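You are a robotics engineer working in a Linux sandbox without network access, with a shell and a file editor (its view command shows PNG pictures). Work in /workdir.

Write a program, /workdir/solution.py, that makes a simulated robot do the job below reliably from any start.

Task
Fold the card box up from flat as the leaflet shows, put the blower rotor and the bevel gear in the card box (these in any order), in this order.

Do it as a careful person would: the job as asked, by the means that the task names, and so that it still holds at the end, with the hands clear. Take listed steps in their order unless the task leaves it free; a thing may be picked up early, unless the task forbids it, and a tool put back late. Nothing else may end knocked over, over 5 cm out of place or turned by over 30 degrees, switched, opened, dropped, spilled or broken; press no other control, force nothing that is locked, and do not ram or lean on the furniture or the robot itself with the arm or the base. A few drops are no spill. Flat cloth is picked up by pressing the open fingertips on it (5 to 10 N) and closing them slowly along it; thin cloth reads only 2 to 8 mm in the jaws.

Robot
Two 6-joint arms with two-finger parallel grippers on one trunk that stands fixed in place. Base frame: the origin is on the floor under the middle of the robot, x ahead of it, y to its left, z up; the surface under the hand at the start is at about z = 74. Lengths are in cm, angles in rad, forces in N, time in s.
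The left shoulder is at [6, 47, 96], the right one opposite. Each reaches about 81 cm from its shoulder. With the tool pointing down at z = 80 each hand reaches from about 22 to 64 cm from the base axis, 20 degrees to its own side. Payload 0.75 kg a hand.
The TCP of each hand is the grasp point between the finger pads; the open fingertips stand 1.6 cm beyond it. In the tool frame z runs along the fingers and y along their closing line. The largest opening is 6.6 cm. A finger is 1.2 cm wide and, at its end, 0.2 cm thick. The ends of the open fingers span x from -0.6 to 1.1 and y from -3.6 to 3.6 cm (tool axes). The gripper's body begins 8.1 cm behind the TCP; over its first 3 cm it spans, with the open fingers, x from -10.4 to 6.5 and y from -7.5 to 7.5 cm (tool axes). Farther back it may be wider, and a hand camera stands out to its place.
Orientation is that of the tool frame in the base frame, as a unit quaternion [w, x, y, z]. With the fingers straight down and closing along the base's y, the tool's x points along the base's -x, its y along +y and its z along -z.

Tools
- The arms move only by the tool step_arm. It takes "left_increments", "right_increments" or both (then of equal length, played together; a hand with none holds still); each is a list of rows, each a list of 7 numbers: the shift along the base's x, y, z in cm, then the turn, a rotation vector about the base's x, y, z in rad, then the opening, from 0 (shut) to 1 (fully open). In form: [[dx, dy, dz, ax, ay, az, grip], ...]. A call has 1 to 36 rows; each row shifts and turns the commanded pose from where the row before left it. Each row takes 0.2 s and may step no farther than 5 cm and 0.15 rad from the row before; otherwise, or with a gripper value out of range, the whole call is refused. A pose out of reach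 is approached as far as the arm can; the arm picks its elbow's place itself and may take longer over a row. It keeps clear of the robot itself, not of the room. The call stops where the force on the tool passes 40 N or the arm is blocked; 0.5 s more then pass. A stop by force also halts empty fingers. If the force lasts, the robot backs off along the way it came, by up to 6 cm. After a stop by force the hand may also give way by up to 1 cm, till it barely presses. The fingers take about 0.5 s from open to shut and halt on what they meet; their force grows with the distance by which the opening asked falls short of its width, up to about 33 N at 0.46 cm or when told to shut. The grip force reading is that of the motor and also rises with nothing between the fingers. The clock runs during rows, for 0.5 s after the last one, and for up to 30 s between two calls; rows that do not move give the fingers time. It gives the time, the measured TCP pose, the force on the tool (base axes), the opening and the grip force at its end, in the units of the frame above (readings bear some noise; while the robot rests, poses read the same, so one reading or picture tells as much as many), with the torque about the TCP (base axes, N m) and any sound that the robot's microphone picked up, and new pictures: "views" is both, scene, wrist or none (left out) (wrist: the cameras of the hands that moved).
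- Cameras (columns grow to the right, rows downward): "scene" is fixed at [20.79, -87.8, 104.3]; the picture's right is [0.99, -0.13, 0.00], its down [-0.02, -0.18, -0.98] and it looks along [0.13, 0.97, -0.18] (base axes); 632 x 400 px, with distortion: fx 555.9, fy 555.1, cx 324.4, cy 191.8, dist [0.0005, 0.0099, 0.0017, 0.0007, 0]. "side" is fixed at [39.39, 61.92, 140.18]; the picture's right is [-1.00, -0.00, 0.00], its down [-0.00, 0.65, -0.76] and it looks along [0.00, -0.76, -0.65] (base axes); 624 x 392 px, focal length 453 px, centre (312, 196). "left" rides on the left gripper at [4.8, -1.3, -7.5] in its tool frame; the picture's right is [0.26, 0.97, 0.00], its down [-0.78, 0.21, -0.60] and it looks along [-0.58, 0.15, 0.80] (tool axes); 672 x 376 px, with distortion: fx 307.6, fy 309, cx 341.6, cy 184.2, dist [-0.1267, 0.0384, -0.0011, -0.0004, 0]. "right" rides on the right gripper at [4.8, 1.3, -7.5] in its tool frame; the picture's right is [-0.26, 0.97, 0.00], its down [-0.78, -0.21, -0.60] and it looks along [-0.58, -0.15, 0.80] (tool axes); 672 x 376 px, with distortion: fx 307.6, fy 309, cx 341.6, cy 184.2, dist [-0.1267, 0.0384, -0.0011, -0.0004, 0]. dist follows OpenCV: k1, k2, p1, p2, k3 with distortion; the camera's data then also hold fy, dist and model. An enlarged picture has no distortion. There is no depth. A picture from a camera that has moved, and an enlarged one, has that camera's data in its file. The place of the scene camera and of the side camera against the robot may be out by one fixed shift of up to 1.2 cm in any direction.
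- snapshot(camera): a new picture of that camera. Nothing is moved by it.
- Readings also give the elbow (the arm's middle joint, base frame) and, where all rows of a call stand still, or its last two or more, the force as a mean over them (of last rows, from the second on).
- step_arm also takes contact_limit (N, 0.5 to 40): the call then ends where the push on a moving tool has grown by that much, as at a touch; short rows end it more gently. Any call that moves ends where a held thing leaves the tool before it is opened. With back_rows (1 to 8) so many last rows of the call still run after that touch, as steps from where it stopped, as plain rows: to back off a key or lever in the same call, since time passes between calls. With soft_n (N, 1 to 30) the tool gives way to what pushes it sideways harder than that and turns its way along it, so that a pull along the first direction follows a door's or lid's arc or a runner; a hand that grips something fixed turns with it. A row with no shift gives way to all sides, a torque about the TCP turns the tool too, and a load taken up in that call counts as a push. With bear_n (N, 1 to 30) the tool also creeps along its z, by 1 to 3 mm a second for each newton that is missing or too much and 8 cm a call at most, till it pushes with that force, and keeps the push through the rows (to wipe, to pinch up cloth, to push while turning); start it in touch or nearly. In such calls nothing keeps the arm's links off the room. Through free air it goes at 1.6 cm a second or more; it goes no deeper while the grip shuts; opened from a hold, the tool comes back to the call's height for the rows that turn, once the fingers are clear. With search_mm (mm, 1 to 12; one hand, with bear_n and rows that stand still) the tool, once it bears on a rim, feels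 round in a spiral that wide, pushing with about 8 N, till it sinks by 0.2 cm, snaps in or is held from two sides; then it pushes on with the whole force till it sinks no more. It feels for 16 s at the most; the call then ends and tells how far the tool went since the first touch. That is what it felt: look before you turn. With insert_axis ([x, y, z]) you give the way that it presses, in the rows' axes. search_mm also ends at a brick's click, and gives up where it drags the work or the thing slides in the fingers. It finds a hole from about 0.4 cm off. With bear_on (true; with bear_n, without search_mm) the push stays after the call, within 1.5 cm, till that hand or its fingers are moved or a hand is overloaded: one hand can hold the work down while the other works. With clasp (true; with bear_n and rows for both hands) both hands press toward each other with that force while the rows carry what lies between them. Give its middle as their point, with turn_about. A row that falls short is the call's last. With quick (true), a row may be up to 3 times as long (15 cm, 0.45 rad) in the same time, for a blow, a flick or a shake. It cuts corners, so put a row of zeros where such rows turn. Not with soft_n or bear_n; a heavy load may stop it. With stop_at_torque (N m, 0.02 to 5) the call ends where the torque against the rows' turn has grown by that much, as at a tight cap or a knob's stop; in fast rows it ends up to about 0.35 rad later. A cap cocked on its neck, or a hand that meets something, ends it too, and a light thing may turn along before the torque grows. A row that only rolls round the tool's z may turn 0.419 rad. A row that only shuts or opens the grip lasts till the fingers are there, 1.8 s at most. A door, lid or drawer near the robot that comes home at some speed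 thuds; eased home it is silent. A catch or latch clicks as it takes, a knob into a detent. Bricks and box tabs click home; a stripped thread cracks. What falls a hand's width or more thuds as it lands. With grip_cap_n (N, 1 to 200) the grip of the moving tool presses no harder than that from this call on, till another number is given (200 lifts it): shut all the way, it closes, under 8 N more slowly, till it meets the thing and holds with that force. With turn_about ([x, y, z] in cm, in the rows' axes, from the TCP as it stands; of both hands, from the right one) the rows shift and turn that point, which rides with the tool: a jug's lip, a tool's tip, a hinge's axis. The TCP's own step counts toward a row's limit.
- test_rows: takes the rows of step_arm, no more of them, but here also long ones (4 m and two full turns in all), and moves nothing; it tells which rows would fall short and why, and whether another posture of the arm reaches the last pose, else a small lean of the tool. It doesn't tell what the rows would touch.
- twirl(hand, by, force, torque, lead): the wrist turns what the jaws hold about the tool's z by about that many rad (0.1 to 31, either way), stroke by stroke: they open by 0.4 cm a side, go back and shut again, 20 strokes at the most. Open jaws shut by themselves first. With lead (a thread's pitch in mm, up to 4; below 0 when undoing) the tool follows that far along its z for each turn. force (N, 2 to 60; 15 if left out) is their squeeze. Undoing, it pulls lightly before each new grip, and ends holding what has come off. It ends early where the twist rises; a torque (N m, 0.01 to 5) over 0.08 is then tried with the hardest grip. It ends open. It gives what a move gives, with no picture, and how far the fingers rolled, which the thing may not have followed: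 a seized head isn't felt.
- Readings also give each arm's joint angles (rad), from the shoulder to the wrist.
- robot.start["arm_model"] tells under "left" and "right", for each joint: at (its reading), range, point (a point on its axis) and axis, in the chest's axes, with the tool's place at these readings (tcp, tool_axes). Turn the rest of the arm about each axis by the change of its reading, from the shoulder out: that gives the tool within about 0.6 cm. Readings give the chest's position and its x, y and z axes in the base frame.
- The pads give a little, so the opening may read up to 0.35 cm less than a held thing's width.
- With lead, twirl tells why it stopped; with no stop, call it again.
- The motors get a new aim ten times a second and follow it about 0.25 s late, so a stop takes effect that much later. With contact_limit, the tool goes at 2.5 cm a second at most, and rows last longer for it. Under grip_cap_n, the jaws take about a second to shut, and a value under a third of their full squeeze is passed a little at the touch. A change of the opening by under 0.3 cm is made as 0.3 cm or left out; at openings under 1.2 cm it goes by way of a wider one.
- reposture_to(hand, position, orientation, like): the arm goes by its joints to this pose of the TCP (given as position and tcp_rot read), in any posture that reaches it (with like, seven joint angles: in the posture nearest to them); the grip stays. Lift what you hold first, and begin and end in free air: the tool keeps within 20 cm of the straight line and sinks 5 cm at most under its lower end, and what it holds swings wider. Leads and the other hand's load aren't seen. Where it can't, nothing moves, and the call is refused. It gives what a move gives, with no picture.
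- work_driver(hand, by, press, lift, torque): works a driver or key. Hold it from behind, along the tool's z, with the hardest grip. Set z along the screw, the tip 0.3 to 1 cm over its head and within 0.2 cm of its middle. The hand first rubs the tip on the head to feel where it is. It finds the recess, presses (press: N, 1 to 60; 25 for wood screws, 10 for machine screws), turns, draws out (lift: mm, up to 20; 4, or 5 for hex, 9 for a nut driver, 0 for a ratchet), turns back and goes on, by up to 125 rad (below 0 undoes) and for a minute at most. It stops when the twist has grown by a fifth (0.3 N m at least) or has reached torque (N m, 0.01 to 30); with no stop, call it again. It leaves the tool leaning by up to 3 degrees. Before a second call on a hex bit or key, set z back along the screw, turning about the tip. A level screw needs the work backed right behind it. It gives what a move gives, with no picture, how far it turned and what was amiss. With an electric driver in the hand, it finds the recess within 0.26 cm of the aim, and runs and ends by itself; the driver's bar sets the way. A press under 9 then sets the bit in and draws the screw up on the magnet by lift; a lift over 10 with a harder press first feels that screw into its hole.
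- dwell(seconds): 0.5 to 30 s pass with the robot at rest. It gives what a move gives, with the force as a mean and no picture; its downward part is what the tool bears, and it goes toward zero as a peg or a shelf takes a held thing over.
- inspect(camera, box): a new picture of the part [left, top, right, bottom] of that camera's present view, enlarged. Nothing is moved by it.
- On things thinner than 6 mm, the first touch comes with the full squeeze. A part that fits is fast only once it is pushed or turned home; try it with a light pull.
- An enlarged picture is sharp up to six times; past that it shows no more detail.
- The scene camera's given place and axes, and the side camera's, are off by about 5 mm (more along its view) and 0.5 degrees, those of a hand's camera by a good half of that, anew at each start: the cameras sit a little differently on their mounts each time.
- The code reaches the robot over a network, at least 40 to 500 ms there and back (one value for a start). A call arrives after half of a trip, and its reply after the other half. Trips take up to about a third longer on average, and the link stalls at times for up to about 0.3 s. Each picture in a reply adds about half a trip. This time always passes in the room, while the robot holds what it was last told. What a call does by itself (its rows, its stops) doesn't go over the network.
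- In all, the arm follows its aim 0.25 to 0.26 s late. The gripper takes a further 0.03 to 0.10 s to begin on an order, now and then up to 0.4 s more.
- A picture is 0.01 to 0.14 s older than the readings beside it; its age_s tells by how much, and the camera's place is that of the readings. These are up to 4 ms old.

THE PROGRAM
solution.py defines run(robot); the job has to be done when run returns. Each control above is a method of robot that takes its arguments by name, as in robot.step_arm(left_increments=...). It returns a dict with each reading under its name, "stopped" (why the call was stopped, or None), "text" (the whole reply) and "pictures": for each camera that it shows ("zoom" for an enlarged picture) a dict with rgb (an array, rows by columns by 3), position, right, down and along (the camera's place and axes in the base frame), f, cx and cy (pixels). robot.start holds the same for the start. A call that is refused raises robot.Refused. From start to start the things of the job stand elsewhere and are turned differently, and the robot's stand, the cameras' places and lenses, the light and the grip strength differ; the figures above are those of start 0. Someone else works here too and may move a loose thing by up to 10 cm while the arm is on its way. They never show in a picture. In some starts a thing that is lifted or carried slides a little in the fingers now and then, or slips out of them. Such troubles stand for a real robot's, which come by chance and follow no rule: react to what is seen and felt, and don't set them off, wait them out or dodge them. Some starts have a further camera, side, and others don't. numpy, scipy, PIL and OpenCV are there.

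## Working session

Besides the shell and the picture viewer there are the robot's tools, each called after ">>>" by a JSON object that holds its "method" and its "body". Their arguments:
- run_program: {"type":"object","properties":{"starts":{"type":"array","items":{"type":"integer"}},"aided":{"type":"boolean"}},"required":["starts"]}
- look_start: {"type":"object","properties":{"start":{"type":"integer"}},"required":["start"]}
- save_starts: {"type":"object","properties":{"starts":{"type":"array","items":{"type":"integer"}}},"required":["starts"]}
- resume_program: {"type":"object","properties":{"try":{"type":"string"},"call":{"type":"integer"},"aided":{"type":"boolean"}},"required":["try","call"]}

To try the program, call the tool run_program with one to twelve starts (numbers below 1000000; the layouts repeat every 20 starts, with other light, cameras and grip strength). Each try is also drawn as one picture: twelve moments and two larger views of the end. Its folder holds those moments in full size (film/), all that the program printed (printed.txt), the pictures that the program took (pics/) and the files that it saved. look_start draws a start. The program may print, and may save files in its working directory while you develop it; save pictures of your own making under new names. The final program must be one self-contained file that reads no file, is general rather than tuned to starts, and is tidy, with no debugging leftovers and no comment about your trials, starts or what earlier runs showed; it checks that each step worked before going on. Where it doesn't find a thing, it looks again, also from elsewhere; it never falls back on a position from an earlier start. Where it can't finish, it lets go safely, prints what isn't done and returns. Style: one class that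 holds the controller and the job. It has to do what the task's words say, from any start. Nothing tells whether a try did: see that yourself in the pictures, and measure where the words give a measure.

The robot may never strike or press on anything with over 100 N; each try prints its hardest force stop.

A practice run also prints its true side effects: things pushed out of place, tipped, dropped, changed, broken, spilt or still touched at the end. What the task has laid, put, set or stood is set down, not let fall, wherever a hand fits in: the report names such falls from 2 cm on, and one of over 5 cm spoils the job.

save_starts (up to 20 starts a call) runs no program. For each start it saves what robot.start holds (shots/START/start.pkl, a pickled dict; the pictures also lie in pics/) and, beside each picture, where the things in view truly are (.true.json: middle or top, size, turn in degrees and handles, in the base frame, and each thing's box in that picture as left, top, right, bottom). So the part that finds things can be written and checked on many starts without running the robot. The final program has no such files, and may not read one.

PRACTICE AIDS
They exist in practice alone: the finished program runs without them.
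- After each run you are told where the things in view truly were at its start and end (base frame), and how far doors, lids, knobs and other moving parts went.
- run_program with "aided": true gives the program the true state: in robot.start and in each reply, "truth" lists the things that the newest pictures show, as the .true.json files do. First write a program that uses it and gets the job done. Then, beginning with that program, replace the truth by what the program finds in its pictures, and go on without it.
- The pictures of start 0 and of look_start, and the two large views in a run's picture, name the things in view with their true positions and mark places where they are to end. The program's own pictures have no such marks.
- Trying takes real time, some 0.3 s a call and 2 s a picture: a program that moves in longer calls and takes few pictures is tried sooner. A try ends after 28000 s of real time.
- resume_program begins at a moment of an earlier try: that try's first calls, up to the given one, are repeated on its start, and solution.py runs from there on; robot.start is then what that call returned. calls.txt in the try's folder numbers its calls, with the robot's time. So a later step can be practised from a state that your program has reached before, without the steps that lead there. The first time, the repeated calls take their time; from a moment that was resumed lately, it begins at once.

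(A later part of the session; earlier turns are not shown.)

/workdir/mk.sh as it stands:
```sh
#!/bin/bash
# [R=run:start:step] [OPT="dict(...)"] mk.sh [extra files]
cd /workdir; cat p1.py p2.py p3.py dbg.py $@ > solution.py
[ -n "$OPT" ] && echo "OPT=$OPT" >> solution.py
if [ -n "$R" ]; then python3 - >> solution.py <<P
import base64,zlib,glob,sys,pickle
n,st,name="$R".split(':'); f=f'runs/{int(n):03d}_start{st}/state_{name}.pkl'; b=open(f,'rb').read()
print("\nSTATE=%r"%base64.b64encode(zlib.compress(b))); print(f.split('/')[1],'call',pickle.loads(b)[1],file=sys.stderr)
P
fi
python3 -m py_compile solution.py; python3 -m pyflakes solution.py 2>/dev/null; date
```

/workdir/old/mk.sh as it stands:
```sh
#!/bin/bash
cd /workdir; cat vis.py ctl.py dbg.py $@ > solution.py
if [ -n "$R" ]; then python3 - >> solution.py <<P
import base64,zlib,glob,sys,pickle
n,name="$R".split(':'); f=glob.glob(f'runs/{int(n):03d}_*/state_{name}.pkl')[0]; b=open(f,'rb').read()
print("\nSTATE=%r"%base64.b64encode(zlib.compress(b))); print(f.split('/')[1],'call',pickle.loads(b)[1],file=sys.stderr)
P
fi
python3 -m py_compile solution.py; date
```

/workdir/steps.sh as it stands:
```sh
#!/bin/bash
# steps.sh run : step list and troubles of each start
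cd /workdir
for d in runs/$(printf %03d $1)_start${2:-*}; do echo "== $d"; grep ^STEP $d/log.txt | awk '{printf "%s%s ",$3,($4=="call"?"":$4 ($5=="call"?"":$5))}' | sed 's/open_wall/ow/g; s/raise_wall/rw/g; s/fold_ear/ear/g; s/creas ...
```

```bash
cd /workdir; ./steps.sh 86; sed -n '/^STEP 29/,/^STEP 33/p' runs/086_start18/log.txt | cut -c1-200 | head -60
```

```text
== runs/086_start18
cf1 survey judge ear-11 ear11 sq1 cf1 rf1 pickrotor placerotor pickgear placegear 
FAILED RuntimeError('the flap has not come up') ['crease_flap:1097'] F85 B89 rf90 lf84 rb90 lb41 Ro90 Rt88 Ri91 Lt25 box[32.3  5.8  1. ] t0
STEP 29 fold_ear 1 1 call 396 t697 | F85 B89 rf90 lf90 rb90 lb41 Ro90 Rt88 Ri91 Lt25 box[38.   7.6 -1. ] t0
 carried t701 r [ 7.2 -3.3  3.3] F [6. 7. 6.] op 0.2/28 | F85 B90 rf90 lf90 rb90 lb41 Ro90 Rt88 Ri91 Lt25 box[31.9  7.6  0. ] t0
 look80 l 17+118/101 box [-0.2 -0.6 -1.5] dz 0.02 w [-1.3  3.   0.1] F82 B89 rf90 lf87 rb90 lb85 Ro93 Rt85 Ri95 Lo6 Lt6 Li5
 axes left (90, -12, 12, 0)
   m[-0.7 -0.3 -0.1] [4 -2 -2] [3.2 14.3 2.2] H[0.3 -0.3 -0.0] [4 6 5] [6.6 -3.9 3.4] F85 B90 rf90 lf90 rb90 lb41 Ro90 Rt88 Ri91 Lt25 box[31.9  7.5  0. ] t0
   m[-0.4 -0.4 0.1] [4 -2 -4] [2.0 12.2 2.5] H[0.3 -0.3 -0.0] [4 5 5] [6.7 -3.9 3.4] F85 B90 rf90 lf90 rb90 lb66 Ro90 Rt88 Ri91 Lt25 box[31.8  7.5  0. ] t0
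   m[0.1 -0.6 0.2] [-3 4 3] [1.4 9.2 2.5] H[0.5 -0.5 -0.0] [4 3 6] [6.5 -3.9 3.3] F85 B90 rf90 lf102 rb90 lb107 Ro90 Rt88 Ri91 Lt25 box[32.2  7.4 -1. ] t0
   m[0.3 -0.4 0.4] [-4 4 2] [3.7 6.6 2.7] H[0.5 -0.5 -0.0] [3 3 6] [6.6 -3.9 3.3] F85 B90 rf90 lf90 rb90 lb151 Ro90 Rt88 Ri91 Lt25 box[32.1  7.4 -1. ] t0
 look81 l 15+112/102 16+123/103 19+123/99 box [-0.3 -0.6 -1.3] dz 0.01 w [-1.3  3.1  0.1] F82 B90 rf90 lf87 rb90 lb85 Ro93 Rt85 Ri95 Lo6 Lt6 Li5
STEP 30 square_walls 1 call 410 t728 | F85 B90 rf90 lf90 rb90 lb92 Ro90 Rt88 Ri91 Lt25 box[32.1  7.3 -1. ] t0
 carried t730 r [ 6.9 -3.1  3.4] F [1. 2. 5.] op 0.2/28 | F85 B90 rf90 lf90 rb90 lb92 Ro90 Rt88 Ri91 Lt25 box[32.1  7.3 -1. ] t0
 look82 l 12+137/74 box [-0.3 -0.7 -1.1] dz 0.06 w [-1.   2.9  0.1] F82 B89 rf90 lf87 rb90 lb85 Ro93 Rt85 Ri95 Lo6 Lt6 Li5
 axes left (90, 0, 18)
   m[-0.1 -0.3 0.1] [-8 4 4] [-3.6 6.0 4.2] H[0.4 -0.6 -0.0] [2 1 5] [6.6 -3.9 3.3] F91 B90 rf90 lf90 rb90 lb92 Ro90 Rt88 Ri91 Lt25 box[32.   7.3 -1. ] t0
STEP 31 crease_flap 1 call 417 t739 | F91 B90 rf90 lf90 rb90 lb92 Ro90 Rt88 Ri91 Lt25 box[32.   7.3 -1. ] t0
 carried t740 r [ 6.9 -3.   3.4] F [1. 1. 6.] op 0.2/28 | F91 B90 rf90 lf90 rb90 lb92 Ro90 Rt88 Ri91 Lt25 box[32.   7.3 -1. ] t0
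 look83 l 17+133/92 box [-0.  -0.6 -0.8] dz 0.41 w [-1.1  2.5  0.1] F86 B86 rf90 lf87 rb90 lb85 Ro93 Rt85 Ri95 Lo8 Lt7 Li6
 look84 l 17+69/57 box [-1.3  0.2 -0.9] dz 0.11 w [-1.1  2.5  0.3] F86 B86 rf90 lf87 rb90 lb85 Ro93 Rt85 Ri95 Lo8 Lt7 Li6
 lifted t750 r [ 7.8 -3.4  4.5] F [ 0.  1. -3.] op 0.2/28 | F91 B90 rf90 lf90 rb90 lb92 Ro90 Rt88 Ri91 Lt25 box[31.7  7.6  0. ] t0
   m[0.0 0.0 0.0] [-3 2 1] [3.3 18.6 4.1] H[0.1 0.0 0.1] [0 1 -2] [6.7 -3.9 4.6] F91 B90 rf90 lf90 rb90 lb92 Ro90 Rt88 Ri91 Lo1 Lt27 Li1 box[31.7  7.6  1. ] t0
   m[-0.0 -0.1 0.3] [-0 1 -5] [3.5 18.4 7.0] H[-0.3 -0.5 -0.0] [-0 -2 9] [6.7 -3.8 3.4] F91 B90 rf90 lf90 rb90 lb92 Ro90 Rt88 Ri91 Lo10 Lt35 Li4 box[31.1  7.1  1. ] t1
   m[-0.0 -0.4 0.5] [-1 2 -4] [3.4 14.8 11.0] H[-0.3 -0.5 -0.0] [-4 -9 9] [6.7 -3.9 3.3] F91 B90 rf90 lf90 rb90 lb92 Ro90 Rt88 Ri91 Lo29 Lt46 Li6 box[31.1  7.2  1. ] t1
 look85 l 41+145/52 632+130/42 box [-0.9  0.2  0.6] dz 0.12 w [-1.3  2.3  0.2] F86 B86 rf90 lf87 rb90 lb85 Ro93 Rt85 Ri95 Lo48 Lt10 Li9
   m[-0.1 -0.4 0.4] [-4 4 0] [3.1 10.2 12.9] H[-0.4 0.1 -0.0] [5 8 3] [6.6 -3.8 3.4] F91 B90 rf90 lf90 rb90 lb92 Ro90 Rt88 Ri91 Lo51 Lt50 Li8 box[31.1  7.2  1. ] t1
   m[-0.0 -0.2 0.5] [-2 3 4] [3.0 3.7 10.9] H[-0.5 0.1 -0.0] [4 6 1] [6.6 -3.9 3.3] F91 B90 rf90 lf90 rb90 lb92 Ro90 Rt88 Ri91 Lo78 Lt65 Li11 box[31.   7.1  2. ] t0
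   m[-0.3 -0.1 0.1] [1 -1 2] [3.1 14.4 10.6] H[-0.5 -0.2 -0.0] [4 6 1] [6.6 -3.8 3.3] F91 B90 rf90 lf90 rb90 lb92 Ro90 Rt88 Ri91 Lo43 Lt36 Li2 box[31.  7.  1.] t0
 look86 l 14+141/86 52+132/58 55+133/58 box [ 0.  -0.6 -0.9] dz 0.31 w [-1.1  2.3  0.2] F86 B86 rf90 lf86 rb90 lb86 Ro93 Rt85 Ri95 Lo49 Lt22 Li1
STEP 32 roll_flap 1 call 436 t775 | F91 B90 rf90 lf90 rb90 lb92 Ro90 Rt88 Ri91 Lo43 Lt36 Li2 box[31.   6.9  1. ] t0
 carried t777 r [ 6.7 -3.2  3.3] F [2. 5. 1.] op 0.2/28 | F91 B90 rf90 lf90 rb90 lb92 Ro90 Rt88 Ri91 Lo43 Lt36 Li2 box[31.   6.9  1. ] t0
 look87 l 15+126/79 box [ 0.  -0.6 -0.7] dz 0.37 w [-1.1  2.2  0.2] F86 B86 rf90 lf86 rb90 lb85 Ro93 Rt85 Ri95 Lo49 Lt22 Li1
 axes left (0, 0, 3)
 look88 l 24+124/41 box [ 0.2 -0.8 -0.3] dz 0.39 w [-1.8  2.3  0.1] F86 B86 rf90 lf86 rb90 lb85 Ro93 Rt85 Ri95 Lo49 Lt22 Li1
   m[0.0 -0.6 -0.1] [-3 3 4] [0.3 9.6 7.8] H[-0.5 -0.4 -0.0] [1 3 0] [6.6 -3.8 3.3] F91 B89 rf90 lf90 rb90 lb92 Ro90 Rt88 Ri91 Lo88 Lt71 Li9 box[31.   6.7  1. ] t0
   m[0.1 0.4 -0.1] [-0 -1 4] [0.3 9.1 3.9] H[-0.5 -0.4 -0.0] [2 3 0] [6.6 -3.9 3.3] F91 B89 rf90 lf90 rb90 lb90 Ro90 Rt88 Ri91 Lo89 Lt98 Li38 box[31.   6.8  1. ] t0
   m[0.1 0.2 0.2] [0 -4 6] [0.2 9.4 2.8] H[-0.6 -0.3 -0.0] [0 3 -0] [6.6 -3.8 3.4] F91 B89 rf90 lf90 rb90 lb90 Ro90 Rt88 Ri91 Lo89 Lt98 Li63 box[31.   6.9  0. ] t0
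 shut t796 l [ 0.2 10.3  1.6] F [ 1. -0.  9.] op 0.8/28 | F91 B89 rf90 lf90 rb90 lb90 Ro90 Rt88 Ri91 Lo90 Lt70 Li110 box[31.3  6.4  2. ] t0
  # ['heard: click, click']
 down t798 l [ 0.2 10.3  1.2] F [ 2. -1. 14.] op 0.9/11 | F91 B89 rf90 lf90 rb90 lb90 Ro90 Rt88 Ri91 Lo90 Lt81 Li100 box[31.2  6.4  2. ] t0
 look89 l 21+123/53 box [-0.1 -0.6 -1.2] dz 0.37 w [-1.7  2.3  0.1] F86 B86 rf90 lf86 rb90 lb85 Ro93 Rt85 Ri95 Lo90 Lt85 Li95
 axes left (90, 0, 4)
 top t811 l [-0.1 10.2  6.9] F [ 2. -1. 19.] op 0.0/21 | F91 B89 rf90 lf90 rb90 lb90 Ro90 Rt88 Ri91 Lo90 Lt89 Li91 box[31.3  6.5  1. ] t0
STEP 33 pick_part blower rotor call 457 t813 | F91 B89 rf90 lf90 rb90 lb90 Ro90 Rt88 Ri91 Lo90 Lt89 Li91 box[31.3  6.5  1. ] t0
```

```bash
cd /workdir && OPT="dict(maxfail=8,maxrep=5,tmax=1500)" ./mk.sh
```

```text
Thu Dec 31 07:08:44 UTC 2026
```

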